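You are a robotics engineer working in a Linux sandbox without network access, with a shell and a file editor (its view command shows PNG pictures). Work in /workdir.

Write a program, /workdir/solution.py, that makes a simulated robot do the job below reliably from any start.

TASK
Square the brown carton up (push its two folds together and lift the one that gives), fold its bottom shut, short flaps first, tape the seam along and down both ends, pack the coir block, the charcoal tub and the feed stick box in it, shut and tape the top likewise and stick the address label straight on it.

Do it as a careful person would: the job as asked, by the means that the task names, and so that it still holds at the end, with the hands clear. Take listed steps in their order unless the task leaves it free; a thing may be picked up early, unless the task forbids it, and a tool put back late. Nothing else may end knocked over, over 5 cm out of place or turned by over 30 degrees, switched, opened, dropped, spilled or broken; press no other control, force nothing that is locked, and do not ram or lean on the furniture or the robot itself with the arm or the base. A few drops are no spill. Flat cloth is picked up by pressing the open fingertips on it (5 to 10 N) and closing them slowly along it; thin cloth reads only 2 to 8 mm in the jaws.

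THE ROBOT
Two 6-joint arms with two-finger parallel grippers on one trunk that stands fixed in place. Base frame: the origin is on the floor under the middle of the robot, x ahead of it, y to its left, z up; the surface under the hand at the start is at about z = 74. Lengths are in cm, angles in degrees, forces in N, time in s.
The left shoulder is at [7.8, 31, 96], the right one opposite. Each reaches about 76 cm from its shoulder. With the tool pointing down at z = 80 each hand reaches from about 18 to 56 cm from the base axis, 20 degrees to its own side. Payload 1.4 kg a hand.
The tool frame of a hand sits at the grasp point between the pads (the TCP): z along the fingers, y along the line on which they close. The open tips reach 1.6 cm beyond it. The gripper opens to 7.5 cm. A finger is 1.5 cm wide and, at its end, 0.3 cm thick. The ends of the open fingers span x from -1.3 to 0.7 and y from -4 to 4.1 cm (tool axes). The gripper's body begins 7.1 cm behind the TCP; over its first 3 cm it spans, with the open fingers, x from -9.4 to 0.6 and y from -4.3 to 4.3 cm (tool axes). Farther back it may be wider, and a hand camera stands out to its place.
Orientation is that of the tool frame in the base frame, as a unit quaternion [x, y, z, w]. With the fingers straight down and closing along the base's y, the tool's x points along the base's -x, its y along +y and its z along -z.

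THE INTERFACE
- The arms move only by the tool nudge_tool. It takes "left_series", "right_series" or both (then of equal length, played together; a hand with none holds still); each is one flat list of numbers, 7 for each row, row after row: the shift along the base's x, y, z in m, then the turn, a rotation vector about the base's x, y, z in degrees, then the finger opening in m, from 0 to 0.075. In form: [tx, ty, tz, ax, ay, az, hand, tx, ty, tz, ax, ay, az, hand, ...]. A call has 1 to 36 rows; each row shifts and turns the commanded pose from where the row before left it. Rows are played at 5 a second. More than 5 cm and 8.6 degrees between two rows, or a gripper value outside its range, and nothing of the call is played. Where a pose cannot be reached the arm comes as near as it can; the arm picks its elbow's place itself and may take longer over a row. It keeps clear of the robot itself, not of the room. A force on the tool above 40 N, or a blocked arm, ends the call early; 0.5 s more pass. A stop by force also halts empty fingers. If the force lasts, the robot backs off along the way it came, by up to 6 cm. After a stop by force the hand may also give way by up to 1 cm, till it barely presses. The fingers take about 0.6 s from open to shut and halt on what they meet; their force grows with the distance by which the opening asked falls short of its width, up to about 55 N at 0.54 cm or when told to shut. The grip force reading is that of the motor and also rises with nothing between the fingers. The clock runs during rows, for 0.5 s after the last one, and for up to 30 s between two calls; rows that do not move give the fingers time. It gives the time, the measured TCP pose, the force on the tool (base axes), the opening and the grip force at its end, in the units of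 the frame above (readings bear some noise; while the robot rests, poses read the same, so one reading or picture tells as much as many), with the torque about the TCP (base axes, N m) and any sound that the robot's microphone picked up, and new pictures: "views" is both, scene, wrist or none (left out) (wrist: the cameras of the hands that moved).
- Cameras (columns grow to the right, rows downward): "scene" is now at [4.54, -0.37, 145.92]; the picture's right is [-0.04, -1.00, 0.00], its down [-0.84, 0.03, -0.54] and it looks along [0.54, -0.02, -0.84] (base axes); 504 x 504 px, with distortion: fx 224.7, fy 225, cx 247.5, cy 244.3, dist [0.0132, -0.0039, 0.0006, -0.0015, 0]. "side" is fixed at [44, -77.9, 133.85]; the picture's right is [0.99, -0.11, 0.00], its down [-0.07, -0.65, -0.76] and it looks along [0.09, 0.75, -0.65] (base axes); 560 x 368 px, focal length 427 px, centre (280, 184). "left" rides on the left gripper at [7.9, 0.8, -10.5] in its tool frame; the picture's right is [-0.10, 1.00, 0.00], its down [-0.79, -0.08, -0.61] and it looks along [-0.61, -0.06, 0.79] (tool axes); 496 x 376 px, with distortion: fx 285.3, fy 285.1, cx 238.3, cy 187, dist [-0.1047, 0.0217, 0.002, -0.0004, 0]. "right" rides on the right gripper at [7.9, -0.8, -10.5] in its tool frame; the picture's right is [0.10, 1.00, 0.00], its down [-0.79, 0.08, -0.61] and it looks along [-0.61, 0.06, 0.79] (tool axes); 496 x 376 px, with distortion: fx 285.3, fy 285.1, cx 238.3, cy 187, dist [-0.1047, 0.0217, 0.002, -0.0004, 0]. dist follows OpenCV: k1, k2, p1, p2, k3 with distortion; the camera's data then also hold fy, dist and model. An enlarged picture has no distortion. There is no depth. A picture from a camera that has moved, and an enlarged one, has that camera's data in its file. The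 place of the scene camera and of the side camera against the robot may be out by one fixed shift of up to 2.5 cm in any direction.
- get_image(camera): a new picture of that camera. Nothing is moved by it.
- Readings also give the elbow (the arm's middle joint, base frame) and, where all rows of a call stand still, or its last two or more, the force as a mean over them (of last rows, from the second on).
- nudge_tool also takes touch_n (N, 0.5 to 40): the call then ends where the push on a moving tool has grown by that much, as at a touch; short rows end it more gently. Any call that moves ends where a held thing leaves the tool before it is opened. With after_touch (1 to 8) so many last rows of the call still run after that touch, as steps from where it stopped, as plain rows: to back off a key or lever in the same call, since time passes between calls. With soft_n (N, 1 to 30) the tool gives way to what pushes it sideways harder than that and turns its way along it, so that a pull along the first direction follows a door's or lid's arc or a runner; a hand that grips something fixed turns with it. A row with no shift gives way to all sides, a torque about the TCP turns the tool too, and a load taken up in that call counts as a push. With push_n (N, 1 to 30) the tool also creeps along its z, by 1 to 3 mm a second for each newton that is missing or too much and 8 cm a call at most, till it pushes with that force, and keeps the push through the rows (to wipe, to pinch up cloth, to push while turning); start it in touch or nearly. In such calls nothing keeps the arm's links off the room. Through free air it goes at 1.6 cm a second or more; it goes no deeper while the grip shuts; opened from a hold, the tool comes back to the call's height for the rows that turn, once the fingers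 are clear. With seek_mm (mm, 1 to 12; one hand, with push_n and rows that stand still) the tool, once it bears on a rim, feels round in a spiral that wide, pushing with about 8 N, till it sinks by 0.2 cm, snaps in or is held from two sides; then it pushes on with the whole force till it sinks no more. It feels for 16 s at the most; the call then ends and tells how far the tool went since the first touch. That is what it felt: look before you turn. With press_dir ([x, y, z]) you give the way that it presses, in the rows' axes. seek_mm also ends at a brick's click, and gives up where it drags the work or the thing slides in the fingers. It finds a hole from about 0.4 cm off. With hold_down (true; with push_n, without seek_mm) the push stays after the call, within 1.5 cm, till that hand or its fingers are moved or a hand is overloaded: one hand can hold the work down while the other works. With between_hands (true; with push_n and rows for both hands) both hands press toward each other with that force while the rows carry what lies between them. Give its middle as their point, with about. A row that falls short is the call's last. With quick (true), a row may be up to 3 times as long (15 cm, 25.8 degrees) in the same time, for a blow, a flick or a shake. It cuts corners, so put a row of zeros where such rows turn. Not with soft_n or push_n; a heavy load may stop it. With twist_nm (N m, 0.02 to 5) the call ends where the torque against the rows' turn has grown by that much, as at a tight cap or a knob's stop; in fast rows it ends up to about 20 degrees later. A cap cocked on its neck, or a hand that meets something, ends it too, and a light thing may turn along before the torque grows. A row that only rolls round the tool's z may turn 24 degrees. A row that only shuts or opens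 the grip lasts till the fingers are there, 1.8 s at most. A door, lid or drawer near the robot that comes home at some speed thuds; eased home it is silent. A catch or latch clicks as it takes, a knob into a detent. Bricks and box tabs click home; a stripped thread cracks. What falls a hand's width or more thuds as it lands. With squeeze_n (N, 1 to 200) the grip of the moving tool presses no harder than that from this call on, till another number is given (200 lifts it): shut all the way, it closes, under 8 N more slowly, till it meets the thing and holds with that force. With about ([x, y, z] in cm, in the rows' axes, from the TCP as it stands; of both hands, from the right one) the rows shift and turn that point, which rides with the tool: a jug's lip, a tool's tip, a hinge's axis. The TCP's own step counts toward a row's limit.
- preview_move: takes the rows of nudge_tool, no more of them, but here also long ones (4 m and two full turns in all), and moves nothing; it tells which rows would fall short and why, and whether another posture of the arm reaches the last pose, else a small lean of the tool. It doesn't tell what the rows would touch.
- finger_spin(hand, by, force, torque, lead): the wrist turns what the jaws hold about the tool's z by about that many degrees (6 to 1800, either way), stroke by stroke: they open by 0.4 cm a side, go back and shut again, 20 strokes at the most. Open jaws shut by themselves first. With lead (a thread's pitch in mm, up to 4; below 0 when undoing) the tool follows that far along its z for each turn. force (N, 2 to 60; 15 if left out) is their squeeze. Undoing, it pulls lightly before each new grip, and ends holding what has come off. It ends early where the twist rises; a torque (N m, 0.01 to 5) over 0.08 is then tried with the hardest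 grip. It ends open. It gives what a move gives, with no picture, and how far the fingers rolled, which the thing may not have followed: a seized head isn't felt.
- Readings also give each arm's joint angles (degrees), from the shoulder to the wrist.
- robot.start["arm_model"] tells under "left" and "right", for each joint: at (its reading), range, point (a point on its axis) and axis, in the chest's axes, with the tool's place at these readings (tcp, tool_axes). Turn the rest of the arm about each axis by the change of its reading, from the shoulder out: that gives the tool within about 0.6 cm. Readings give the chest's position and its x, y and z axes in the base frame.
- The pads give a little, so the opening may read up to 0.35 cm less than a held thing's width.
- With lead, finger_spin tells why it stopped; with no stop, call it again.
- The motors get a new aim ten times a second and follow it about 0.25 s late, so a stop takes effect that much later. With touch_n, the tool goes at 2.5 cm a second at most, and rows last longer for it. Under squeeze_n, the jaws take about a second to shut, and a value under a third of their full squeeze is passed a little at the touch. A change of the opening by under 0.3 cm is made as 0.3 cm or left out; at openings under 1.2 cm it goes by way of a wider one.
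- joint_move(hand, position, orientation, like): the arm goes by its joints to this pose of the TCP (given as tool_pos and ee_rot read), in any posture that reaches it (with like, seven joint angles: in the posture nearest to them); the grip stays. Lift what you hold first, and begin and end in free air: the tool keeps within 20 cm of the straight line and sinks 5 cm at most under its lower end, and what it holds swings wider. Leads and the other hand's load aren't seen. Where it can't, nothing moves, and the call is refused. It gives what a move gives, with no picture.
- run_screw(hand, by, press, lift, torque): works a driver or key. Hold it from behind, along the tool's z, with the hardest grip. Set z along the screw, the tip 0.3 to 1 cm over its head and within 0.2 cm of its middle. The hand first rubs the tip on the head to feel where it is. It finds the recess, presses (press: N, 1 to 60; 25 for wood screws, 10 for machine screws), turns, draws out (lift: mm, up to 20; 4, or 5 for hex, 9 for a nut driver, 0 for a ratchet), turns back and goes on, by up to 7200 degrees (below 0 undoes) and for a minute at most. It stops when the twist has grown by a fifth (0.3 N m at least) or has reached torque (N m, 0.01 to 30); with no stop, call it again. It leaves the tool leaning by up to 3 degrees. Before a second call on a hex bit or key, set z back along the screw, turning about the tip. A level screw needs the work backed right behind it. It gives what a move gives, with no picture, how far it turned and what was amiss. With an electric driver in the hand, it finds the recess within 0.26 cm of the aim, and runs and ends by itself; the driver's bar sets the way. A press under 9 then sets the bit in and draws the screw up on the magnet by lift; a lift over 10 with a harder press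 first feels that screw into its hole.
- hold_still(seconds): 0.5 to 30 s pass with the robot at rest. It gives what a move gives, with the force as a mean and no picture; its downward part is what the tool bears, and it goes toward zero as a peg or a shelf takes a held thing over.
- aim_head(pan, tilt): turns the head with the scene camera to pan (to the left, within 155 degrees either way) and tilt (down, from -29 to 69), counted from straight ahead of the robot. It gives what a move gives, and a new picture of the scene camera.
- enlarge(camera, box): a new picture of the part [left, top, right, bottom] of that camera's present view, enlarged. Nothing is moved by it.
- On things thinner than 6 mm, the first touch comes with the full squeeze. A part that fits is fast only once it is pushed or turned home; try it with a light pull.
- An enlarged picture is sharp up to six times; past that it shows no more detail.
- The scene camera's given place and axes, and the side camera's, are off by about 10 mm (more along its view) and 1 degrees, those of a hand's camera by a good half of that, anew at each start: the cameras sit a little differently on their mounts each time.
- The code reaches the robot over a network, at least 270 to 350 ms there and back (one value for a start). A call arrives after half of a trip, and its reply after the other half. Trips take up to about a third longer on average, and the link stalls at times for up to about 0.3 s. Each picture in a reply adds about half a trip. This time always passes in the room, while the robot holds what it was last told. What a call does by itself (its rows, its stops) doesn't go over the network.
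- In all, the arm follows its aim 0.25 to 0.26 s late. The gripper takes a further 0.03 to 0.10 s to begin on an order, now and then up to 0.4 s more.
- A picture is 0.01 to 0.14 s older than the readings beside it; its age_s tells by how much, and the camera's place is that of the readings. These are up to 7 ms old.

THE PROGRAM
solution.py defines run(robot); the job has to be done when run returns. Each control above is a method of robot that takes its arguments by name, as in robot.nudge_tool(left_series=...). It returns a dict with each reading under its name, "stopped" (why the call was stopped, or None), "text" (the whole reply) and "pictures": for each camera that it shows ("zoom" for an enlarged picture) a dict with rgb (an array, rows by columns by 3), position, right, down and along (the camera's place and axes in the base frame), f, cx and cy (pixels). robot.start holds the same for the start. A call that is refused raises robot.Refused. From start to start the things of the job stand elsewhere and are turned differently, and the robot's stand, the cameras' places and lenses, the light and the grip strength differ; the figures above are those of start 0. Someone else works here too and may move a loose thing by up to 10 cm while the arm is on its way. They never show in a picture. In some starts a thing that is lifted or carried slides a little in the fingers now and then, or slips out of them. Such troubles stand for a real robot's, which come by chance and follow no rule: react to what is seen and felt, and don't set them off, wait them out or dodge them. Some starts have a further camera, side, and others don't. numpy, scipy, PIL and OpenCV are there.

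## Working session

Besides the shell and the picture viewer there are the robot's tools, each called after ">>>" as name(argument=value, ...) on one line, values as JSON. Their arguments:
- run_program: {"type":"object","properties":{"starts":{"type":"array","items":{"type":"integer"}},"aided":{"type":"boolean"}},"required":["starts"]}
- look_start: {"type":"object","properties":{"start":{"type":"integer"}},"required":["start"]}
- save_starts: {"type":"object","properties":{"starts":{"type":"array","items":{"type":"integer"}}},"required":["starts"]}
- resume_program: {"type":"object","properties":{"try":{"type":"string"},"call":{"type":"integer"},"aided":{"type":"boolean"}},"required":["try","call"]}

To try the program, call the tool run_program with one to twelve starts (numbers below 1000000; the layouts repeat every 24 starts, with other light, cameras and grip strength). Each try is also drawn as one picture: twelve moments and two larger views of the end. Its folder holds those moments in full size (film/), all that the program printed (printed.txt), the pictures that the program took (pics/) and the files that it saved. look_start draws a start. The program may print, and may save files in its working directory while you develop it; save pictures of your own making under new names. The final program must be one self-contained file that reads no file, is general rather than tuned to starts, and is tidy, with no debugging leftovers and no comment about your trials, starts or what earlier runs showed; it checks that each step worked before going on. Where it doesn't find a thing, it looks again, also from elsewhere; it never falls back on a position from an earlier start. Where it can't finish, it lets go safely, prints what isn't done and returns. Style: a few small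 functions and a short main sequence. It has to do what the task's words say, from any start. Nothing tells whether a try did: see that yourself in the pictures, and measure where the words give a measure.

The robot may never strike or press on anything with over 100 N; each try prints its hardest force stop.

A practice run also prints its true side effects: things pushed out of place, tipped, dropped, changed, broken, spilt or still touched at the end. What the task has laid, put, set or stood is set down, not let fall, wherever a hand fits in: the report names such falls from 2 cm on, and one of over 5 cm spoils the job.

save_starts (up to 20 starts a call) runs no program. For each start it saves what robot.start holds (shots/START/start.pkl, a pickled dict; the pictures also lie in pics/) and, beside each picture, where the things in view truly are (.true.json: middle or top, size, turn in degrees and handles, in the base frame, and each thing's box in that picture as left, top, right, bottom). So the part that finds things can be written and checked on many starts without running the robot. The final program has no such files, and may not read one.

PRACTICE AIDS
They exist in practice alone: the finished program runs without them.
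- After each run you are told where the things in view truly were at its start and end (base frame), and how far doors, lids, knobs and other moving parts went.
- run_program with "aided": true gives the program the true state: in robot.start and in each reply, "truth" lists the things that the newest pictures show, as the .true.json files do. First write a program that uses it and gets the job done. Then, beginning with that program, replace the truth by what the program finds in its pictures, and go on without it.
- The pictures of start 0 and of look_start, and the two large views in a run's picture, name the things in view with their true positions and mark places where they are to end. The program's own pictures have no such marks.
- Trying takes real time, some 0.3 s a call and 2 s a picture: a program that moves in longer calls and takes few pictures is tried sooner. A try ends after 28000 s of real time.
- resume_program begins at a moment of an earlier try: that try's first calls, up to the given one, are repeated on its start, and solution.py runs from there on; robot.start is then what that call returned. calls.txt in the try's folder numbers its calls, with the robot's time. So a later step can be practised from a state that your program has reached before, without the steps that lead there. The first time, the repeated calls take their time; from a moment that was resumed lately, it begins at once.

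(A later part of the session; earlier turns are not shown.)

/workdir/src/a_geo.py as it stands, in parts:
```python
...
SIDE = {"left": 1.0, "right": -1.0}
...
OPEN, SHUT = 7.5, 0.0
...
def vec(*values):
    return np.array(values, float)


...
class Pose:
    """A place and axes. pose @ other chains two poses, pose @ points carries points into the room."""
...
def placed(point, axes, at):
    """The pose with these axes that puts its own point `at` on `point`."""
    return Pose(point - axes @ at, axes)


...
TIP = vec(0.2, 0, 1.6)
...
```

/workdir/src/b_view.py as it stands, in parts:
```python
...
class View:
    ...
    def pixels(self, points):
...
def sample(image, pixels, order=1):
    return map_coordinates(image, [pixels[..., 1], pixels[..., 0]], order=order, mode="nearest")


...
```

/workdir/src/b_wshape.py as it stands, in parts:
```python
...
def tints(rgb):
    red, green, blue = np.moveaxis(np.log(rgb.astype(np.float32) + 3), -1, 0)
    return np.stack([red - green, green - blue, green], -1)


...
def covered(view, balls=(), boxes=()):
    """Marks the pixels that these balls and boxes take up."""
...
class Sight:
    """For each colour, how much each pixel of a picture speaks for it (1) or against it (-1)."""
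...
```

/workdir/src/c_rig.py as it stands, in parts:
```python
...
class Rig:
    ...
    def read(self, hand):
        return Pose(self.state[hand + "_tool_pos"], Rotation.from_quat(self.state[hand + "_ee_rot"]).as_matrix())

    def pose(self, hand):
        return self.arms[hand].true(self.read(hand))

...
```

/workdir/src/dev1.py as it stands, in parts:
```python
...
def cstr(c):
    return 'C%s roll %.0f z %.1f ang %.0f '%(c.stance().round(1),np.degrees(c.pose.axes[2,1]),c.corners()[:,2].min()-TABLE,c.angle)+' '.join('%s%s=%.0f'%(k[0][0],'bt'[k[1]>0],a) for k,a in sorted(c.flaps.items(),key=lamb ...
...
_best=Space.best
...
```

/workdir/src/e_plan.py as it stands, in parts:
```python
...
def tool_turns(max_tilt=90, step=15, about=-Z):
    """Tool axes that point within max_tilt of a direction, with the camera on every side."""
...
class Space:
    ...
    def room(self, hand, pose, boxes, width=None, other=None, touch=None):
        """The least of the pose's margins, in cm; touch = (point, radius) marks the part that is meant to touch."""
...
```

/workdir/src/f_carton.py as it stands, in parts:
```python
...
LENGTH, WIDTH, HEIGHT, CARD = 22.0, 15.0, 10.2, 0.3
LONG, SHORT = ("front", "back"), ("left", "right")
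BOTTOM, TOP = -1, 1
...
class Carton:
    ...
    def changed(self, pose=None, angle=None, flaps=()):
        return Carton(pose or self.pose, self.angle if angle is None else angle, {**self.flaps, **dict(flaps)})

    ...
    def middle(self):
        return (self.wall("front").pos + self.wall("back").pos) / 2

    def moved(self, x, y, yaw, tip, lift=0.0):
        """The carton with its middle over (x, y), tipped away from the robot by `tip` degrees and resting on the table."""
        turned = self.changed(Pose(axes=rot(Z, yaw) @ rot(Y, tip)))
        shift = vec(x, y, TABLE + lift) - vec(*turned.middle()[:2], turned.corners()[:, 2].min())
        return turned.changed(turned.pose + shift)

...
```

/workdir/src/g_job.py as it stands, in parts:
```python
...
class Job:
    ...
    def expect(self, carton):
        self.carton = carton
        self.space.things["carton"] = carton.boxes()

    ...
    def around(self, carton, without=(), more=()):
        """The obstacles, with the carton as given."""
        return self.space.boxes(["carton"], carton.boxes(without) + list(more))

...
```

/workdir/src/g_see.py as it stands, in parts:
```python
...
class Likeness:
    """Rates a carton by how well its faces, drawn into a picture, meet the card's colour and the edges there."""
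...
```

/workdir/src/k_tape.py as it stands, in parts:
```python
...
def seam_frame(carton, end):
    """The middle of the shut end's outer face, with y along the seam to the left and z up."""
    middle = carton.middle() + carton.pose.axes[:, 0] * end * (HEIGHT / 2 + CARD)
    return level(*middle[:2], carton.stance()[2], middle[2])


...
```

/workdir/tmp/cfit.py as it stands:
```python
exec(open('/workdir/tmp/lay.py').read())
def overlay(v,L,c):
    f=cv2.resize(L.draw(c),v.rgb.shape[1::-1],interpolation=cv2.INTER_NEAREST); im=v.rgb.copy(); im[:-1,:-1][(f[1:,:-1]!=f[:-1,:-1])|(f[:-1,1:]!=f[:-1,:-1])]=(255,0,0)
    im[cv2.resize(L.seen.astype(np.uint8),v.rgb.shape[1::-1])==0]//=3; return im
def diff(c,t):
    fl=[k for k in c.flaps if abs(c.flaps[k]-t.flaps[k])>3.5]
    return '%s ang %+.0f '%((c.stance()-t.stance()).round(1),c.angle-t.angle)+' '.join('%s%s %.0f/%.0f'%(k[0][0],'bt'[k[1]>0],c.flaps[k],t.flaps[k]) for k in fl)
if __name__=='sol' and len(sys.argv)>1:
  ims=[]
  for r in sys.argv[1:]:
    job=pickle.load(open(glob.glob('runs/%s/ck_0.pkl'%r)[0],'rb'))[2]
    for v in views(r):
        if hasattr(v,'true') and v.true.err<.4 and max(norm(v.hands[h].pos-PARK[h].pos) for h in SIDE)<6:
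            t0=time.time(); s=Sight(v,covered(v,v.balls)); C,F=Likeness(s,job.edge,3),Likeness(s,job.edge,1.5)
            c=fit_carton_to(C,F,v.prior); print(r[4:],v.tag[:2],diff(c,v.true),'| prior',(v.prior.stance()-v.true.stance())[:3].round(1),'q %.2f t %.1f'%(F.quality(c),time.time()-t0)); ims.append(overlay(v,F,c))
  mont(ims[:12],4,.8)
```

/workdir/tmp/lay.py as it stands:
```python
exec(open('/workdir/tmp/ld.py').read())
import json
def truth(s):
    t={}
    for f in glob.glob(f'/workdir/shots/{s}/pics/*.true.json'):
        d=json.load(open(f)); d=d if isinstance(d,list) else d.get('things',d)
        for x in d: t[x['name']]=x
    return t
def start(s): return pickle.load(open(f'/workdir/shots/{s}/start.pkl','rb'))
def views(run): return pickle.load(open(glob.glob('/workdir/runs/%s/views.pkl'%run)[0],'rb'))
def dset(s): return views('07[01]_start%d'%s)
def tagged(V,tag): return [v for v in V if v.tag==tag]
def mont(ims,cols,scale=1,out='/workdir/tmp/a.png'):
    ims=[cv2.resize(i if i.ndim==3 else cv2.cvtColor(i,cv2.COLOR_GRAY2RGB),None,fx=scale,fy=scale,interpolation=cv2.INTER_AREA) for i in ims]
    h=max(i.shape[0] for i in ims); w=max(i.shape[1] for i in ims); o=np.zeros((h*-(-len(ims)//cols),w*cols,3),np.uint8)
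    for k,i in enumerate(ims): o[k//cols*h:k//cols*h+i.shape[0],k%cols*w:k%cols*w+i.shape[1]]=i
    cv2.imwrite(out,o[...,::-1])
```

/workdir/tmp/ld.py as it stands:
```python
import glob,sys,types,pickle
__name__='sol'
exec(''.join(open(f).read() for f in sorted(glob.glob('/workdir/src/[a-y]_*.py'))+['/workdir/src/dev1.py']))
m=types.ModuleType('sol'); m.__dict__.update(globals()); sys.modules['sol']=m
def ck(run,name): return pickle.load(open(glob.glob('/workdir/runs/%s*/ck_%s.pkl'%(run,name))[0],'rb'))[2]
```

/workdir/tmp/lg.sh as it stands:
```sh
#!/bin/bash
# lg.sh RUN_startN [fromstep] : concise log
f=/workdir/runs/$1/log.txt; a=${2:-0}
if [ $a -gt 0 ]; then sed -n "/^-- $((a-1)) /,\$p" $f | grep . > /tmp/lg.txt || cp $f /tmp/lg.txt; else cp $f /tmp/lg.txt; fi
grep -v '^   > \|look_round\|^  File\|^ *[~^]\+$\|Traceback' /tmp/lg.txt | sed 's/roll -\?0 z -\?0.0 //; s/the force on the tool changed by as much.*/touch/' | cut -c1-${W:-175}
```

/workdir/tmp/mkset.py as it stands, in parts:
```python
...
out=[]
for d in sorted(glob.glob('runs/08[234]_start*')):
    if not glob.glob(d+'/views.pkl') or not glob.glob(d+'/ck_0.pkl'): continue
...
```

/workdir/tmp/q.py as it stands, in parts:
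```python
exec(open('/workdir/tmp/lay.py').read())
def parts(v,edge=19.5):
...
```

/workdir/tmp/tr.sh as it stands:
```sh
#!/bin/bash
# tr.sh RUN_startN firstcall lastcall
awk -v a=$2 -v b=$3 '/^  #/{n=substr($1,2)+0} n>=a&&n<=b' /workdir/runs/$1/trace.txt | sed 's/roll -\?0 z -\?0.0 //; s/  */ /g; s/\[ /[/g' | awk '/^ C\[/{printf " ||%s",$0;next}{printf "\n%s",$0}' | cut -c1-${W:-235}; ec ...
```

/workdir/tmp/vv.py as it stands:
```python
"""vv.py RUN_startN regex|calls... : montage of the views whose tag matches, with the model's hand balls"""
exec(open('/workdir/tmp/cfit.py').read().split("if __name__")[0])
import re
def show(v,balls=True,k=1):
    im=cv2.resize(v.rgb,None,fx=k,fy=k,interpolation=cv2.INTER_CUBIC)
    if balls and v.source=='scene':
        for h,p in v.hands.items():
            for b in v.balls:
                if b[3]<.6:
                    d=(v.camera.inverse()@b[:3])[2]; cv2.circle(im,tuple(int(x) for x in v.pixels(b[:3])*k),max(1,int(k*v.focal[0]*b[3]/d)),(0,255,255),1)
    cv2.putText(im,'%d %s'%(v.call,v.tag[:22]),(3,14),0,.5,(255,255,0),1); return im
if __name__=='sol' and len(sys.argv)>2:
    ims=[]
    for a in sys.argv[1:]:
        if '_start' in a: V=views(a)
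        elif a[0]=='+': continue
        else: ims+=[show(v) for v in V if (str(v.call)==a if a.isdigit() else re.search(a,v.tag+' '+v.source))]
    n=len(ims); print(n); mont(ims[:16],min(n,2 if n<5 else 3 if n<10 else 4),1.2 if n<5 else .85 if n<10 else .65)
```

```bash
cd /workdir; for s in 8 9 11 12 13 14 15 17 18; do grep -h "strip\|tape seen\|Trouble: the tape [hd]" runs/084_start$s/log.txt | sed "s/^ */$s /" | tr '\n' ' ' | sed "s/ $s strip/\n$s strip/g; s/ $s tape seen/ SEEN/g; s/$s Trouble: the tape//g"; echo; done;  W=170 tmp/lg.sh 084_start8 6 | head -40
```

```text
8 strip  . [+0.7] . r r . . . r r . [+0.0] r [-0.0] rr [+0.1] r [+0.2] rr [+0.1] rr r . . . r r | r S . SEEN False  has a gap. 
9 strip  . [-0.5] . r r . . . . r . [-0.2] r [+0.1] rr [+0.2] r [+0.0] rr [+0.0] rr . r . . r r | r S . SEEN True
9 strip  . [-0.0] . r r . . r . r . [-0.2] r [+0.0] rr [+0.0] r [+0.2] r [+0.1] rrr . r . . r r | r S . SEEN True 
11 strip  . [-0.8] . r . r . . . r . . [+0.2] r [-0.2] rr [+0.1] r [+0.0] rr [+0.2] rr . r . . r r | r S . SEEN True
11 strip  . [-0.6] . r r . . r . r . . [-0.1] r [-0.0] rr [+0.0] r [-0.1] rr [+0.2] rr . r . . r r | r S . SEEN True 
12 strip  . [+0.4] . r r . r . . . r [-0.3] r [-0.2] rr [+0.2] r [+0.1] rr [+0.2] rr r . . . r r | r S . SEEN True
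12 strip  . [+0.7] . r r . . r r . . [-0.5] r [+0.0] rr [+0.3] r [-0.0] rr [+0.1] rr . r . . r . | rSr S . SEEN True 
13 strip  . [-0.6] . r r . . . . r . . [-0.2] r [-0.2] rr [+0.0] r [-0.1] r [+0.1] rrr . . r . . r r | r S . SEEN True
13 strip  . [-0.7] . r r . r . . r . . [-0.1] r [-0.3] rr [+0.1] r [-0.1] rr [+0.0] rr . . . . . r r | r S . SEEN True 
14 strip  . [-0.9] . r . r . . . r . . [-0.1] r [-0.2] rr [-0.1] r [-0.1] rr [+0.2] rr . . . . r r | . rS . SEEN True
14 strip  . [-1.0] . r . r . r . . . r [-0.2] rr [-0.0] rr [+0.1] r [+0.1] rr [-0.0] rr . . . . . . | . S . SEEN False  has a gap.
14 strip  . [-0.7] . r . r . r . . r . [-0.1] r [-0.1] rr [+0.1] r [-0.1] rr [+0.1] rr . . . . r r | r S . SEEN True 
15 strip  . [-0.5] . r r . . . . r . . [-0.3] r [-0.3] rr [+0.1] r [-0.0] rr [+0.1] rr r . . . r r | r S . SEEN True
15 strip  . [-0.5] . r r . . r . r . . [-0.2] r [-0.0] rr [+0.2] r [-0.1] rr [+0.3] rr r . . r r | rSr S .  does not hold the flaps.
15 strip  . [?] . r Sr . . . . . . . . [-0.1] Srr [-0.4] rr [+0.3] r [-0.1] rr [+0.4] rr . r . . r r | r S .  has a gap.
15 strip  . [-0.8] . r . . . . r . . r [-0.3] r [-0.1] rr [+0.2] r [+0.1] rr [+0.3] rr r . . r r | r S . SEEN True 
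17 strip  . [-0.1] . r . . . r . r . [+0.3] r [-0.1] rr [+0.0] r [+0.2] rr [-0.3] rrr . . r . . r r | r S . SEEN True
17 strip  . [+0.2] . r r . r . . r . [-0.3] r [+0.4] rr [-0.1] r [+0.2] rr [-0.2] rr . . r . . r r | r S . SEEN True 
18 strip  . [-0.5] . r r . . . . . r . [-0.1] rr [-0.1] rr [-0.1] r [-0.2] rr [+0.2] rr . . . . r r | r S . SEEN True
18 strip  . [-0.4] . r r . . r . r . . [-0.1] r [-0.1] rr [+0.0] r [+0.1] r [-0.1] rrr . . . . r r | r S . SEEN True 
-- 5 fold the bottom's long flaps done, call 196, t 726, real 1400
    locate:1104  tape g P(39.7,-63.4,74.0;43) err [-0.2 -0.2] 1
    confirm:1138  tape g P(39.4,-63.4,74.0;42) err [-0.5 -0.2] 0
    confirm:1138  tape g P(39.3,-63.4,74.0;43) err [-0.6 -0.2] 1
    bear 1 calls [-2.  4. 28.]
    saw C[ 39.7 -24.7  27.3  90. ] ang 86 bb=90 fb=90 lb=90 rb=90 q0.91  err [-0.3  0.2 -0.1  0.1] ang -1 
    bear 2 calls [ 1. -0. 23.]
    strip  . [+0.7] . r r . . . r r . [+0.0] r [-0.0] rr [+0.1] r [+0.2] rr [+0.1] rr r . . . r r | r S .
    locate:1104  tape g P(40.1,-63.6,74.0;43) err [-0.3 -0.1] 0
    saw C[ 39.7 -24.7  27.1  90. ] ang 87 bb=84 fb=78 lb=90 rb=90 q0.95  err [-0.3  0.3 -0.2 -0.3] ang -0 fb 78/90 bb 84/90
    tape seen False
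Trouble: the tape has a gap.
    saw C[ 39.7 -24.6  27.   90. ] ang 87 bb=81 fb=77 lb=90 rb=90 q0.94  err [-0.3  0.3 -0.3 -0.3] ang -0 fb 77/90 bb 81/90
    locate:1104  tape g P(40.2,-63.7,74.0;44) err [-0.2 -0.2] 1
    confirm:1138  tape g P(40.0,-63.6,74.0;43) err [-0.4 -0.1] 0
    confirm:1138  tape g P(39.9,-63.6,74.0;43) err [-0.5 -0.1] 0
Trouble: the left hand found no hold on the carton.
    locate:1104  tape g P(40.0,-64.0,74.0;42) err [-0.3 -0.1] -1
    saw C[ 39.6 -24.6  26.6  90. ] ang 88 bb=81 fb=75 lb=90 rb=90 q0.93  err [-0.3  0.3 -0.7 -0.3] ang +0 fb 75/90 bb 81/90
    locate:1104  tape g P(39.9,-64.1,74.0;42) err [-0.4 -0.2] -1
    confirm:1138  tape g P(39.9,-64.1,74.0;43) err [-0.4 -0.2] -0
    confirm:1138  tape g P(39.9,-64.0,74.0;43) err [-0.4 -0.1] 0
Trouble: the left hand found no hold on the carton.
    locate:1104  tape g P(40.3,-64.2,74.0;45) err [-0.2 -0.2] 1
    saw C[ 39.6 -24.6  27.2  90. ] ang 87 bb=84 fb=79 lb=90 rb=90 q0.94  err [-0.4  0.3 -0.1 -0.3] ang -0 fb 79/90 bb 84/90
    locate:1104  tape g P(40.2,-64.1,74.0;43) err [-0.3 -0.1] -1
    confirm:1138  tape g P(40.1,-64.1,74.0;44) err [-0.4 -0.1] -0
    confirm:1138  tape g P(40.1,-64.1,74.0;44) err [-0.4 -0.1] -0
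Trouble: the left hand found no hold on the carton.
    locate:1104  tape g P(40.4,-64.5,74.0;45) err [-0.3 -0.2] -0
    saw C[ 39.6 -24.6  27.2  90. ] ang 87 bb=83 fb=78 lb=90 rb=90 q0.94  err [-0.4  0.3 -0.1 -0.3] ang -0 fb 78/90 bb 83/90
    locate:1104  tape g P(40.4,-64.6,74.0;45) err [-0.3 -0.3] -0
    locate:1104  tape g P(40.4,-64.5,74.0;45) err [-0.3 -0.2] 0
    confirm:1138  tape g P(40.7,-64.2,74.0;44) err [-0.   0.1] -1
    confirm:1138  tape g P(40.9,-63.6,74.0;45) err [0.  0.5] 1
    locate:1104  tape g P(38.9,-62.9,74.0;33) err [-0.4 -0.2] -2
    confirm:1138  tape g P(38.7,-62.9,74.0;35) err [-0.6 -0.2] -0
    confirm:1138  tape g P(38.7,-62.9,74.0;35) err [-0.6 -0.2] 0
Trouble: the left hand found no hold on the carton.
    locate:1104  tape g P(38.9,-63.2,74.0;36) err [-0.4 -0.1] -0
```

```bash
cd /workdir; grep -h "strip" runs/084_start*/log.txt | awk '{s=$0; sub(/strip/,"",s); n=gsub(/r/,"r",s); printf "%d ",n}'; echo; cat > tmp/t5.py <<'E'
exec(open('/workdir/tmp/cfit.py').read().split("if __name__")[0])
ims=[]
for r,k in(('084_start8',0),('084_start14',1),('084_start14',0),('084_start12',1),('084_start13',1),('084_start18',0)):
    V=[v for v in views(r) if 'tape_is_seen' in v.tag]; ims.append(V[k].rgb)
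V=views('084_start15'); V=[v for v in V if hasattr(v,'fit') and v.tag.startswith('13')]
for v in V: print(v.call,cstr(v.fit))
ims+=[V[1].rgb]; v=V[1]; ims+=[overlay(v,Likeness(Sight(v,covered(v,v.balls)),19.5,1.5),v.fit)]
mont(ims,4,.75)
E
python tmp/t5.py
```

```text
16 15 16 16 16 15 15 14 13 15 15 17 15 15 16 16 15 15 16 15 16 
516 C[ 43.3 -21.1  28.5 270. ] roll 0 z -0.0 ang 86 bb=90 fb=90 lb=90 rb=90 bt=90 ft=90 lt=91 rt=85
567 C[ 43.4 -21.1  27.9 270. ] roll 0 z -0.0 ang 85 bb=90 fb=90 lb=90 rb=90 bt=87 ft=62 lt=91 rt=85
575 C[ 43.3 -21.1  27.9 270. ] roll 0 z -0.0 ang 86 bb=90 fb=90 lb=90 rb=90 bt=83 ft=63 lt=91 rt=85
589 C[ 43.3 -21.2  29.4 270. ] roll 0 z -0.0 ang 87 bb=90 fb=90 lb=90 rb=90 bt=90 ft=90 lt=91 rt=85
640 C[ 43.5 -21.7  29.4 270. ] roll 0 z -0.0 ang 88 bb=90 fb=90 lb=90 rb=90 bt=82 ft=92 lt=91 rt=85
647 C[ 43.6 -21.7  29.7 270. ] roll 0 z -0.0 ang 88 bb=90 fb=90 lb=90 rb=90 bt=81 ft=90 lt=91 rt=85
661 C[ 43.5 -21.7  30.  270. ] roll 0 z -0.0 ang 88 bb=90 fb=90 lb=90 rb=90 bt=90 ft=90 lt=91 rt=85
710 C[ 43.8 -22.5  29.7 270. ] roll 0 z -0.0 ang 89 bb=90 fb=90 lb=90 rb=90 bt=80 ft=93 lt=91 rt=85
```

View /workdir/tmp/a.png

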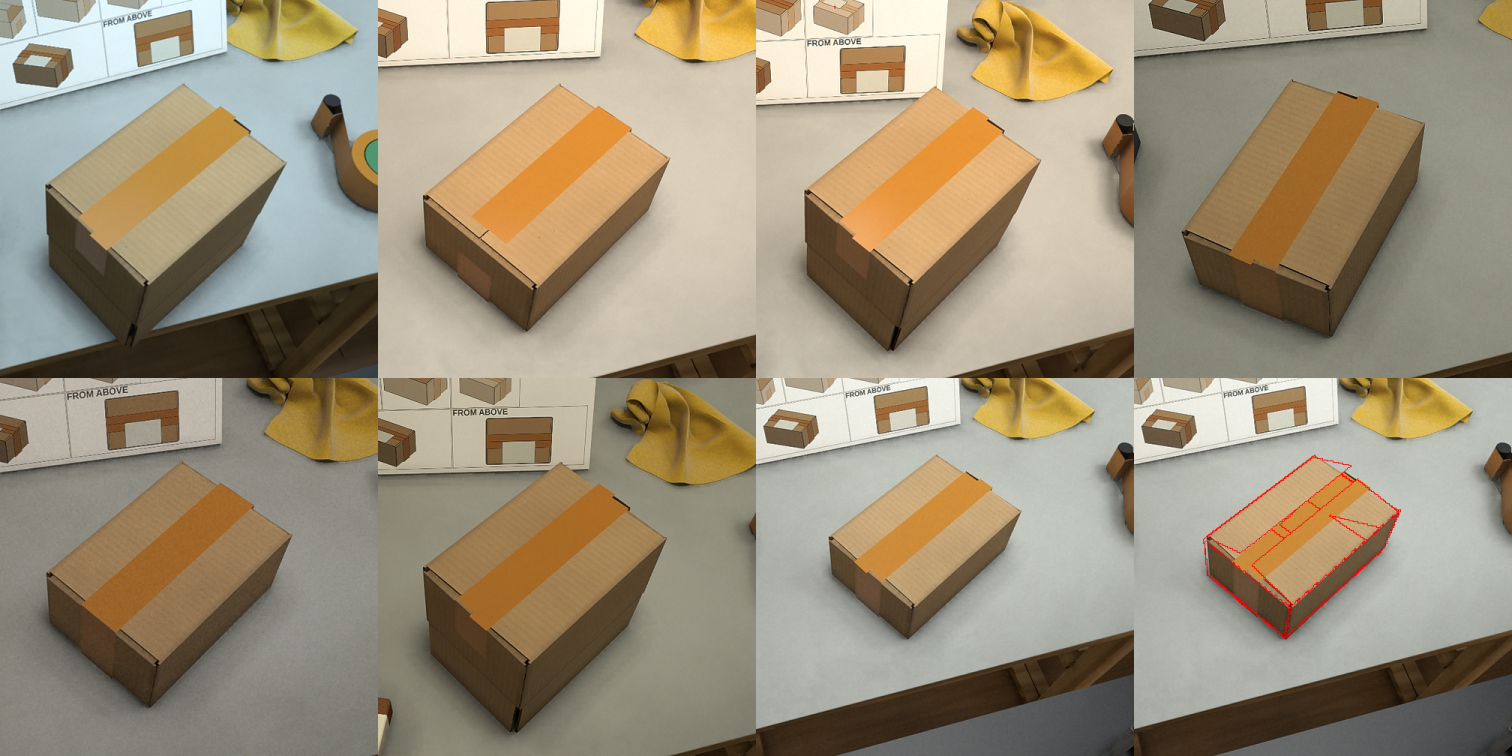

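```bash
cd /workdir; n=$(grep -n "no hold" runs/084_start8/trace.txt | head -1 | cut -d: -f1); sed -n "$((n-19)),${n}p" runs/084_start8/trace.txt | sed 's/roll -\?0 z -\?0.0 //; s/  */ /g; s/\[ /[/g' | cut -c1-150; grep "> hold the flaps" runs/084_start8/log.txt | head -3
cat > tmp/t6.py <<'E'
exec(open('/workdir/tmp/lay.py').read())
for d in sorted(glob.glob('runs/08[234]_start*')):
    if not glob.glob(d+'/views.pkl'): continue
    o=''
    for v in pickle.load(open(d+'/views.pkl','rb')):
        if 'tape_is_seen' not in v.tag: continue
        seam=seam_frame(v.prior,BOTTOM if v.tag[0]=='6' else TOP); T=tints(cv2.GaussianBlur(v.rgb,(0,0),1.5))
        top = np.array([(0, along, 0) for along in np.arange(-10, 10.1, 1.25)])
        tail = np.array([(0, LENGTH / 2 + CARD, -depth) for depth in np.arange(1.5, 4.1, 0.5)])
        o+=' |'
        for ch in (T[...,0],T[...,0]+T[...,1]):
            red=lambda p:sample(ch,v.pixels(seam@p))
            redder = lambda line: np.minimum(red(line - X), red(line + X)) - (red(line - 5 * X) + red(line + 5 * X)) / 2
            o+=' %.2f %.3f;'%(redder(top).min(),redder(tail).mean())
    if o: print(d[5:].replace('_start',':'),o)
E
python tmp/t6.py
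```

```text
 #277 t935 tape_seam:2039 trav. R tip[53.4 -47.3 102. ] lag[0.2 -0.3 -1. ] F[0. 0. -8.] w2.17
 C[40. -24.9 27.4 90.1] roll -0 z -0.1 ang 87 bb=90 fb=90 lb=90 rb=91 | tape in hand [0.2 0.4 3.3]
 > hold the flaps (array([0. , -0.6, -0.8]), array([0. , 0.8, -0.6])) room 2.7 0s
 #279 t942 hold_flaps:1993 trav. L tip[35.6 -16.8 98.8] lag[-0.2 0.3 -0. ] F[-4. 6. -2.] w7.50
 C[40. -24.9 27.3 90.2] roll -0 z -0.1 ang 87 bb=90 fb=90 lb=90 rb=91 | tape in hand [0.1 0.4 3.3]
 #280 t948 hold_flaps:1994 _mv2. L tip[33.4 -13.2 89. ] lag[-0.1 0. 0.3] F[1. -1. 1.] w7.50
 C[40. -24.9 27.3 90.1] roll -0 z -0.1 ang 87 bb=90 fb=90 lb=90 rb=91 | tape in hand [0.1 0.4 3.2]
 #281 t950 bear_down:1973 _mv2. L tip[32.6 -11.9 86.8] lag[-0.1 0.1 0.1] F[-1. 1. 0.] w7.50
 C[40. -24.9 27.3 90.1] roll 0 z -0.1 ang 87 bb=90 fb=90 lb=90 | tape in hand [0.1 0.4 3.2]
 #282 t953 bear_down:1973 _mv2. L tip[30.7 -8.8 84.4] lag[-0.1 0.1 0.2] F[-1. 3. 0.] w7.50
 C[40. -24.9 27.3 90.2] roll -0 z -0.1 ang 87 bb=90 fb=90 lb=90 rb=91 | tape in hand [0.1 0.4 3.2]
 #283 t956 bear_down:1973 _mv2. L tip[28.7 -5.7 82.6] lag[-0.1 0.1 0.1] F[-2. 2. 1.] w7.50
 C[40. -24.9 27.3 90.2] roll -0 z -0.1 ang 87 bb=90 fb=90 lb=90 rb=91 | tape in hand [0.1 0.5 3.2]
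 #284 t959 bear_down:1973 _mv2. L tip[26.8 -2.6 81.3] lag[-0.1 -0.1 0. ] F[-2. 1. 0.] w7.50
 C[40. -24.9 27.3 90.1] roll 0 z -0.1 ang 87 fb=90 lb=90 rb=91 | tape in hand [0.1 0.5 3.2]
 #285 t961 bear_down:1973 _mv2. L tip[24.9 0.7 80.7] lag[-0.1 0. -0. ] F[0. -0. 1.] w7.50
 C[40. -24.9 27.3 90.1] roll -0 z -0.1 ang 87 bb=90 fb=90 lb=90 rb=91 | tape in hand [0.2 0.4 3.2]
 #286 t964 bear_down:1973 _mv2. L tip[23. 3.7 80.7] lag[-0.1 0. 0. ] F[1. -2. 1.] w7.50
 C[40. -24.9 27.3 90.2] roll -0 z -0.1 ang 87 bb=90 fb=90 lb=90 rb=91 | tape in hand [0.1 0.3 3.2]
Trouble: the left hand found no hold on the carton.
   > hold the flaps (array([ 0. , -0.6, -0.8]), array([ 0. ,  0.8, -0.6])) room 2.2 0s
   > hold the flaps (array([ 0. , -0.6, -0.8]), array([ 0. ,  0.8, -0.6])) room 2.7 0s
   > hold the flaps (array([ 0. , -0.6, -0.8]), array([ 0. ,  0.8, -0.6])) room 2.7 0s
082:0  | 0.19 0.050; 0.57 -0.030;
082:1  | 0.21 0.047; 0.73 -0.049; | 0.21 0.054; 0.70 -0.051;
082:2  | 0.19 0.025; 0.70 -0.075; | 0.18 0.028; 0.65 -0.065;
082:3  | 0.19 0.060; 0.61 0.097;
082:4  | 0.18 0.053; 0.70 0.038; | 0.18 0.054; 0.69 0.027;
082:5  | 0.18 0.051; 0.55 -0.002; | 0.20 0.005; 0.66 -0.030; | 0.20 0.050; 0.67 -0.011;
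082:7  | 0.21 0.108; 0.67 0.207; | 0.20 0.090; 0.67 0.125;
084:10  | 0.21 0.114; 0.71 0.180;
084:11  | 0.21 0.083; 0.72 0.080; | 0.20 0.081; 0.69 0.078;
084:12  | 0.20 0.036; 0.67 -0.032; | 0.20 0.081; 0.70 0.108;
084:13  | 0.20 0.079; 0.72 0.112; | 0.20 0.081; 0.70 0.091;
084:14  | 0.12 0.060; 0.28 0.042; | -0.00 -0.007; -0.00 -0.012; | 0.16 0.048; 0.47 -0.005;
084:15  | 0.20 0.049; 0.69 -0.021; | 0.19 0.048; 0.71 -0.015;
084:17  | 0.21 0.097; 0.74 0.180; | 0.20 0.044; 0.71 0.015;
084:18  | 0.21 0.079; 0.73 0.072; | 0.20 0.057; 0.68 0.008;
084:8  | 0.15 -0.011; 0.39 -0.180;
084:9  | 0.21 0.127; 0.72 0.268; | 0.21 0.055; 0.66 -0.022;
```

```bash
cd /workdir; W=260 tmp/lg.sh 084_start6 6 | grep -v "confirm:\|locate:" | sed -n 9,40p; grep -n "did not get where\|left the tool" runs/084_start6/trace.txt | cut -c1-60
```

```text
Trouble: the right hand did not get where it was sent.
    saw C[ 41.  -20.5  25.3  90. ] ang 88 bb=85 fb=90 lb=90 rb=90 q0.82  err [-0.1 -0.8 -1.2 -0.2] ang +0 ft 0/-5
    bear 1 calls [-2.  6. 31.]
    saw C[ 40.6 -20.5  26.3  90. ] ang 88 bb=90 fb=90 lb=90 rb=90 q0.83  err [-0.3 -0.8 -0.3 -0.1] ang +0 ft 0/-3 bt 0/6
    bear 2 calls [-1.  0. 21.]
Trouble: the tape gun did not get over the last edge.
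  !! #352 withdraw:880 _mv2. ['right hand out of reach, approached as far as the arm can: row 5 (row 5: the arm would meet the other arm; short by 0.6 cm and 0.0 degrees)']
    saw C[ 41.2 -20.7  25.9  90. ] ang 88 bb=85 fb=90 lb=90 rb=90 q0.82  err [-0.  -0.8 -1.1 -0.5] ang +0 
  !! #371 pick_up:1153 _mv2. ['stopped in row 5 (right hand): the held thing left the tool; the commanded pose is now the measured one']
Trouble: a move was stopped in row 5 (right hand): the held thing left the tool.
    saw C[ 41.1 -20.7  26.1  90. ] ang 88 bb=85 fb=88 lb=90 rb=90 q0.82  err [-0.2 -0.8 -0.9 -0.3] ang +1 ft 0/-5
  !! #387 pick_up:1153 _mv2. ['stopped in row 5 (right hand): the held thing left the tool; the commanded pose is now the measured one']
Trouble: a move was stopped in row 5 (right hand): the held thing left the tool.
    saw C[ 41.2 -20.7  25.9  90. ] ang 88 bb=85 fb=90 lb=90 rb=90 q0.82  err [-0.1 -0.8 -1.  -0.3] ang +1 ft 0/-5
    bear 1 calls [-3.  9. 30.]
    saw C[ 40.8 -20.8  26.8  90. ] ang 87 bb=90 fb=90 lb=90 rb=90 q0.85  err [-0.2 -0.8 -0.  -0. ] ang -0 bt 0/6
    bear 2 calls [-1. -0. 20.]
  !! #449 down_last_wall:1954 _rol. ['right hand out of reach, approached as far as the arm can: row 1 (row 1: the arm would meet the other arm; short by 0.7 cm and 0.0 degrees)']
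Trouble: the tape gun did not get over the last edge.
    elif not attempt(job,globals()[step.__name__],*args): raise Failed('gave up')
sol.Failed: gave up
471:Trouble: the right hand did not get where it was sent.
639:  !! #371 pick_up:1153 _mv2. ['stopped in row 5 (right h
640:Trouble: a move was stopped in row 5 (right hand): the h
665:  !! #387 pick_up:1153 _mv2. ['stopped in row 5 (right h
666:Trouble: a move was stopped in row 5 (right hand): the h
```

```bash
cd /workdir; sed -n "458,471p;630,640p" runs/084_start6/trace.txt | sed 's/roll -\?0 z -\?0.0 //; s/  */ /g; s/\[ /[/g' | cut -c1-200; W=220 tmp/tr.sh 084_start6 128 175 | grep -n -B6 -A12 "JAM" | cut -c1-250
```

```text
 C[42.5 -18.9 26.6 91.1] roll 0 z -0.2 ang 88 bb=90 fb=90 lb=91 rb=90 bt=19 | tape in hand [-1.3 1. 3.9]
 #278 t906 withdraw:880 _mv2. L tip[41.7 -11.3 95.4] lag[-0.1 -0. -0.1] F[1. -0. -2.] w1.50
 C[41.1 -19.6 26.4 90.1] roll 0 z -0.1 ang 88 bb=90 fb=90 lb=91 rb=90 bt=8 | tape in hand [-1.5 0.7 3.9]
 #279 t908 back_off:2333 set_. R tip[31.1 4.4 106.9] lag[0. -0.3 -1. ] F[-1. -5. -5.] w2.19
 C[41.1 -19.6 26.4 90.1] roll 0 z -0.1 ang 88 bb=90 fb=90 lb=91 rb=90 bt=8 | tape in hand [-1.5 0.7 3.8]
 #280 t910 withdraw:880 _mv2. R tip[30.7 2.9 108.6] lag[0. 0. 0.] F[0. -4. -17.] w2.19
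 C[41.1 -19.6 26.4 90.1] roll 0 z -0.1 ang 88 bb=90 fb=90 lb=91 rb=90 bt=8 | tape in hand [-1.3 0.8 4. ]
 !! #280 withdraw:880 _mv2. ['right hand out of reach, approached as far as the arm can: row 5 (row 5: the arm would meet the other arm; short by 0.4 cm and 0.0 degrees)']
 #281 t919 leave_gun:1832 trav. R tip[44. -53.5 98.5] lag[0.2 1.2 3.1] F[4. -2. -2.] w2.19
 C[41.1 -19.6 26.4 90.1] roll 0 z -0.1 ang 88 bb=90 fb=90 lb=91 rb=90 bt=8 | tape in hand [-0.5 1.1 3.1]
 #282 t923 leave_gun:1832 trav. R tip[41.6 -58.8 104.9] lag[0. 0. 0.] F[-2. 1. -6.] w2.19
 C[41.1 -19.6 26.4 90.1] roll 0 z -0.1 ang 88 bb=90 fb=90 lb=91 rb=90 bt=8 | tape in hand [-1.1 0.8 3.1]
 !! #282 leave_gun:1832 trav. ['right hand out of reach, approached as far as the arm can: row 17 (row 17: joint 4 at its end (1 is at the shoulder); short by 1.5 cm and 4.0 degrees)']
Trouble: the right hand did not get where it was sent.
 C[41.3 -19.9 26.9 90.3] roll 0 z -0.2 ang 88 rb=91 ft=-5
 confirm:1138 tape g P(40.1,-62.7,74.0;39) err [1.1 0. ] -0
 #368 t1139 pick_up:1147 feel. R tip[37.8 -65.5 76.9] lag[0.1 1.2 1.9] F[-1. 1. 0.] w4.99
 C[41.3 -19.9 26.9 90.3] roll 0 z -0.2 ang 88 rb=91 ft=-5
 confirm:1138 tape g P(39.3,-63.0,74.0;40) err [0.3 -0.3] 1
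 #370 t1142 pick_up:1150 set_. R tip[38. -65.7 76.9] lag[0.2 1. 1.8] F[-3. 2. 1.] w2.19
 C[41.3 -19.9 26.9 90.3] roll 0 z -0.2 ang 88 rb=91 ft=-5
 #371 t1144 pick_up:1153 _mv2. R tip[37.8 -65.6 81.6] lag[0. 0. 0.] F[1. -1. -1.] w0.00
 C[41.3 -19.9 26.9 90.3] roll 0 z -0.2 ang 88 rb=91 ft=-5 | tape in hand [-2.5 -0.5 -3.6]
 !! #371 pick_up:1153 _mv2. ['stopped in row 5 (right hand): the held thing left the tool; the commanded pose is now the measured one']
Trouble: a move was stopped in row 5 (right hand): the held thing left the tool.
10- > push a flap in (array([0.4, -0.5, -0.8]), array([-0.8, 0.2, -0.5])) room 1.7 0s
11- > push a flap in (array([0.2, 0.6, -0.8]), array([-0.6, 0.7, 0.3])) room 0.3 1s
12- #138 t482 push_flaps:1730 trav. L tip[36. -11.5 97.1] lag[-0.1 0.2 -0.3] F[1. -1. 0.] w0.00 || C[42. -20.7 31. 90. ] roll 0 z -0.1 ang 82 bb=-5 lb=23 rb=19
13- #139 t487 push_flaps:1730 trav. R tip[47.4 -31.3 97.6] lag[-0.2 0.1 0.2] F[-2. 0. 1.] w0.00 || C[42. -20.7 30.9 90.1] roll -0 z -0.1 ang 82 bb=-5 lb=23 rb=19
14- #141 t493 push_flaps:1734 _mv2. L tip[41.1 -15.9 92.5] lag[0. 0. 0.] F[-2. 6. 4.] w0.00 R tip[46.9 -25.5 94.3] lag[0. 0. 0.] F[2. -7. 14.] w0.00 || C[44.6 -19.7 30.1 90.1] roll 0 z -0.3 ang 84 bb=-6 fb=-17 lb=76 rb=52 b
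15- !! #141 push_flaps:1734 _mv2. ['stopped in row 18 (right hand): the force on the tool passed its limit at 44 N (the readings are from after the stop); the commanded pose is now the measured one']
16: JAM [array([-2., 6., 4.]), array([2., -7., 14.])]
17-Trouble: a move was stopped in row 18 (right hand): the force on the tool passed its limit at 44 N (the readings are from after the stop).
18- #145 t496 back_off:2338 let_. L tip[41.1 -16.3 92.7] lag[-0.1 -0.4 0.2] F[-2. 3. 4.] w1.50 || C[44.6 -19.6 29.7 89.8] roll 0 z -0.3 ang 85 bb=-6 fb=-17 lb=77 rb=53 ft=-17
19- #146 t498 withdraw:880 _mv2. L tip[38.5 -14.5 100.5] lag[-0.3 -0.3 -0.7] F[-2. 4. -3.] w1.50 || C[44.6 -19.6 29.7 89.6] roll 0 z -0.1 ang 84 bb=-6 fb=-17 lb=42 rb=53 bt=13 ft=-17
20- #147 t499 back_off:2338 let_. R tip[46.8 -25.3 94.5] lag[-0. 0.2 0.2] F[4. -5. 16.] w1.50 || C[44.4 -19.5 29.8 89.2] roll -0 z -0.1 ang 85 bb=-6 fb=-14 lb=42 rb=55 bt=7 ft=-17
21- #148 t501 withdraw:880 _mv2. R tip[46.4 -25.4 100.6] lag[-0.5 -0.1 -1.4] F[-0. 1. -1.] w1.50 || C[42.9 -17.8 29.6 90.1] roll -0 z -0.1 ang 83 bb=-6 fb=-7 lb=42 rb=28 ft=-6
22- #149 t506 back_off:2345 park. L tip[23.9 40.5 97.1] lag[-0.4 -0.3 -0.4] F[2. 0. 0.] w1.50 || C[42.9 -17.8 29.6 90. ] roll -0 z -0.1 ang 83 bb=-6 fb=-7 lb=42 rb=28 bt=6 ft=-6
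23- #150 t512 back_off:2345 park. R tip[19.2 -58.7 97. ] lag[-0.5 -0.1 -1.2] F[-1. -1. 1.] w1.50 || C[42.9 -17.9 29.8 90. ] roll -0 z -0.1 ang 82 fb=-7 rb=28
24- saw C[42.6 -18.7 29. 90. ] ang 83 bb=-8 fb=-3 lb=41 rb=28 q0.79 err [-0.3 -0.9 -0.5 -0. ] ang +0 fb -3/-7
25- > push a flap in (array([0.4, -0.5, -0.8]), array([-0.8, 0.2, -0.5])) room 1.8 0s
26- > push a flap in (array([0.2, 0.6, -0.8]), array([-0.8, 0.5, 0.2])) room 1.0 1s
27- #154 t526 push_flaps:1730 trav. L tip[37.2 -9.8 97. ] lag[-0.3 -0.2 -0.4] F[0. 1. 3.] w0.00 || C[42.9 -17.8 29.6 90. ] roll -0 z -0.1 ang 83 bb=-6 fb=-7 lb=42 rb=28 bt=6 ft=-6
28- #155 t531 push_flaps:1730 trav. R tip[47.3 -28.2 96.2] lag[-0.5 -0.3 -1.3] F[-6. 2. -2.] w0.00 || C[42.9 -17.8 29.6 90.1] roll -0 z -0.1 ang 83 bb=-6 fb=-7 lb=42 rb=28 ft=-6
```

```bash
cd /workdir; python tmp/vv.py 084_start6 jam
```

```text
3
```

View /workdir/tmp/a.png

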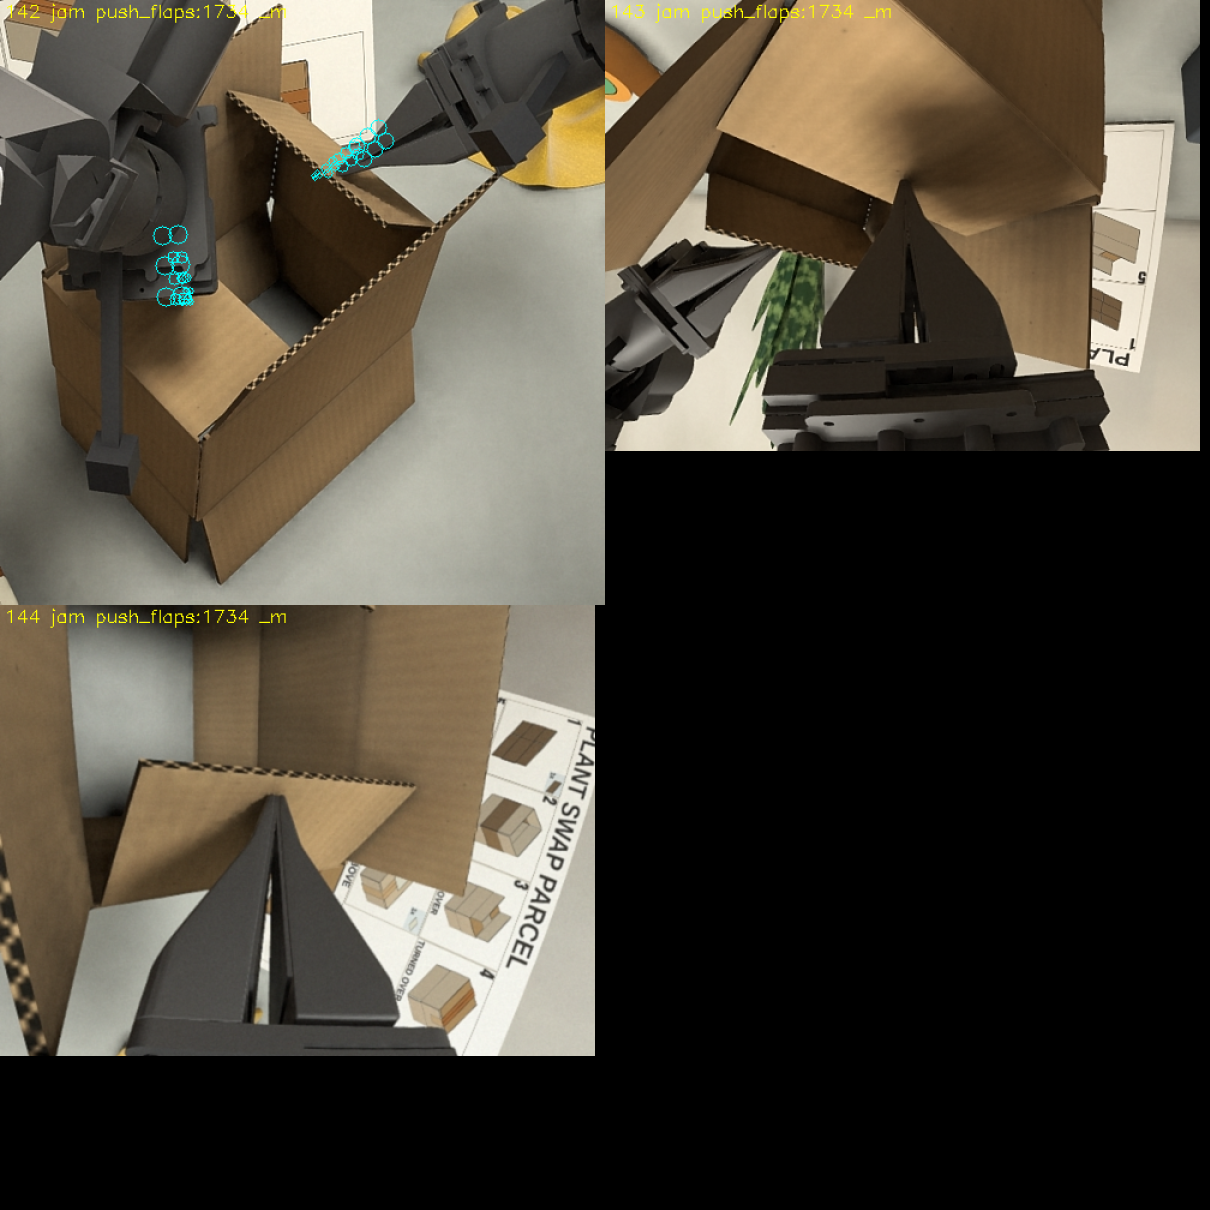

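```bash
cd /workdir; grep -h "> push a flap" runs/08[24]_start*/log.txt | sed 's/.*room //' | cut -d' ' -f1 | sort -n | uniq -c | tr '\n' ' '; echo; cat > tmp/p2.py <<'E'
exec(open('/workdir/tmp/lay.py').read())
job=ck('084_start6',3); space=job.space; c0=job.carton
for st in((42,-20.7,31),(40,-20,30),(45,-21,30),(48,-25,30),(50,-17,30),(43,-25,24),(43,-15,36)):
  carton=c0.changed(angle=84,flaps={('left',BOTTOM):21,('right',BOTTOM):21,('back',BOTTOM):-5}).moved(*st,90); job.expect(carton); o=''
  for hand,wall in zip(SIDE,SHORT):
    flap=(wall,BOTTOM); at=lambda a:carton.changed(flaps={(w,BOTTOM):a for w in SHORT})
    for most,asides,depths in((108,(0,),(6,)),(108,(0,-2.5,2.5),(6,)),(108,(0,-2.5,2.5),(6,5)),(98,(0,-2.5,2.5),(6,))):
        def tip(angle,o): return placed(carton.flap(*flap,angle)@vec(o[2],o[1],CARD+.25),o[0],TIP)
        fence = Pose(carton.middle(), carton.pose.axes) @ Pose(-Y * SIDE[hand] * 10), vec(30, 10, 15)
        keys = [(angle, job.around(at(angle), more=[fence])) for angle in np.linspace(most - 8, 6, 6)]
        rooms=lambda o:(space.room(hand,tip(a,o),b,SHUT,touch=(tip(a,o)@TIP,4)) for a,b in keys)
        try: b=_best(product(tool_turns(72,12),asides,depths),rooms,'',lambda o:0,2.5,-1); o+=' %.1f(%g,%g)'%(min(rooms(b)),b[1],b[2])
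        except Failed: o+=' none'
    o+=' |'
  print(st,o)
E
time python tmp/p2.py
```

```text
      1 -0.2       1 0.2       2 0.3       1 0.4       2 0.5       3 0.6       5 0.7       7 0.8       5 0.9       5 1.0       8 1.1       1 1.2       1 1.3      16 1.4      18 1.5      33 1.6      12 1.7       8 1.8       8 1.9       1 2.0       2 2.2       1 2.3 
(42, -20.7, 31)  2.8(0,6) 2.9(2.5,6) 2.9(2.5,6) 3.0(2.5,6) | 0.3(0,6) 0.3(0,6) 0.8(-2.5,5) 0.7(-2.5,6) |
(40, -20, 30)  2.8(0,6) 2.9(2.5,6) 2.9(2.5,6) 3.0(2.5,6) | 0.8(0,6) 0.8(-2.5,6) 1.2(-2.5,5) 1.1(-2.5,6) |
(45, -21, 30)  2.8(0,6) 2.9(2.5,6) 2.9(2.5,6) 3.0(2.5,6) | 0.1(0,6) 0.3(-2.5,6) 1.0(-2.5,5) 0.4(-2.5,6) |
(48, -25, 30)  2.5(0,6) 2.5(0,6) 2.6(2.5,5) 2.7(2.5,6) | 0.1(0,6) 0.3(-2.5,6) 1.0(-2.5,5) 0.4(-2.5,6) |
(50, -17, 30)  2.8(0,6) 2.9(2.5,6) 2.9(2.5,6) 3.0(2.5,6) | 0.1(0,6) 0.3(-2.5,6) 1.0(-2.5,5) 0.5(0,6) |
(43, -25, 24)  2.9(0,6) 2.9(2.5,6) 2.9(2.5,6) 2.9(2.5,6) | 0.4(0,6) 1.4(-2.5,6) 1.7(-2.5,5) 1.3(-2.5,6) |
(43, -15, 36)  2.5(0,6) 2.6(2.5,6) 2.6(2.5,6) 2.6(2.5,6) | 0.5(0,6) 1.6(-2.5,6) 1.7(-2.5,5) 1.7(-2.5,6) |
real	1m44.845s
user	1m44.962s
sys	0m0.064s
```

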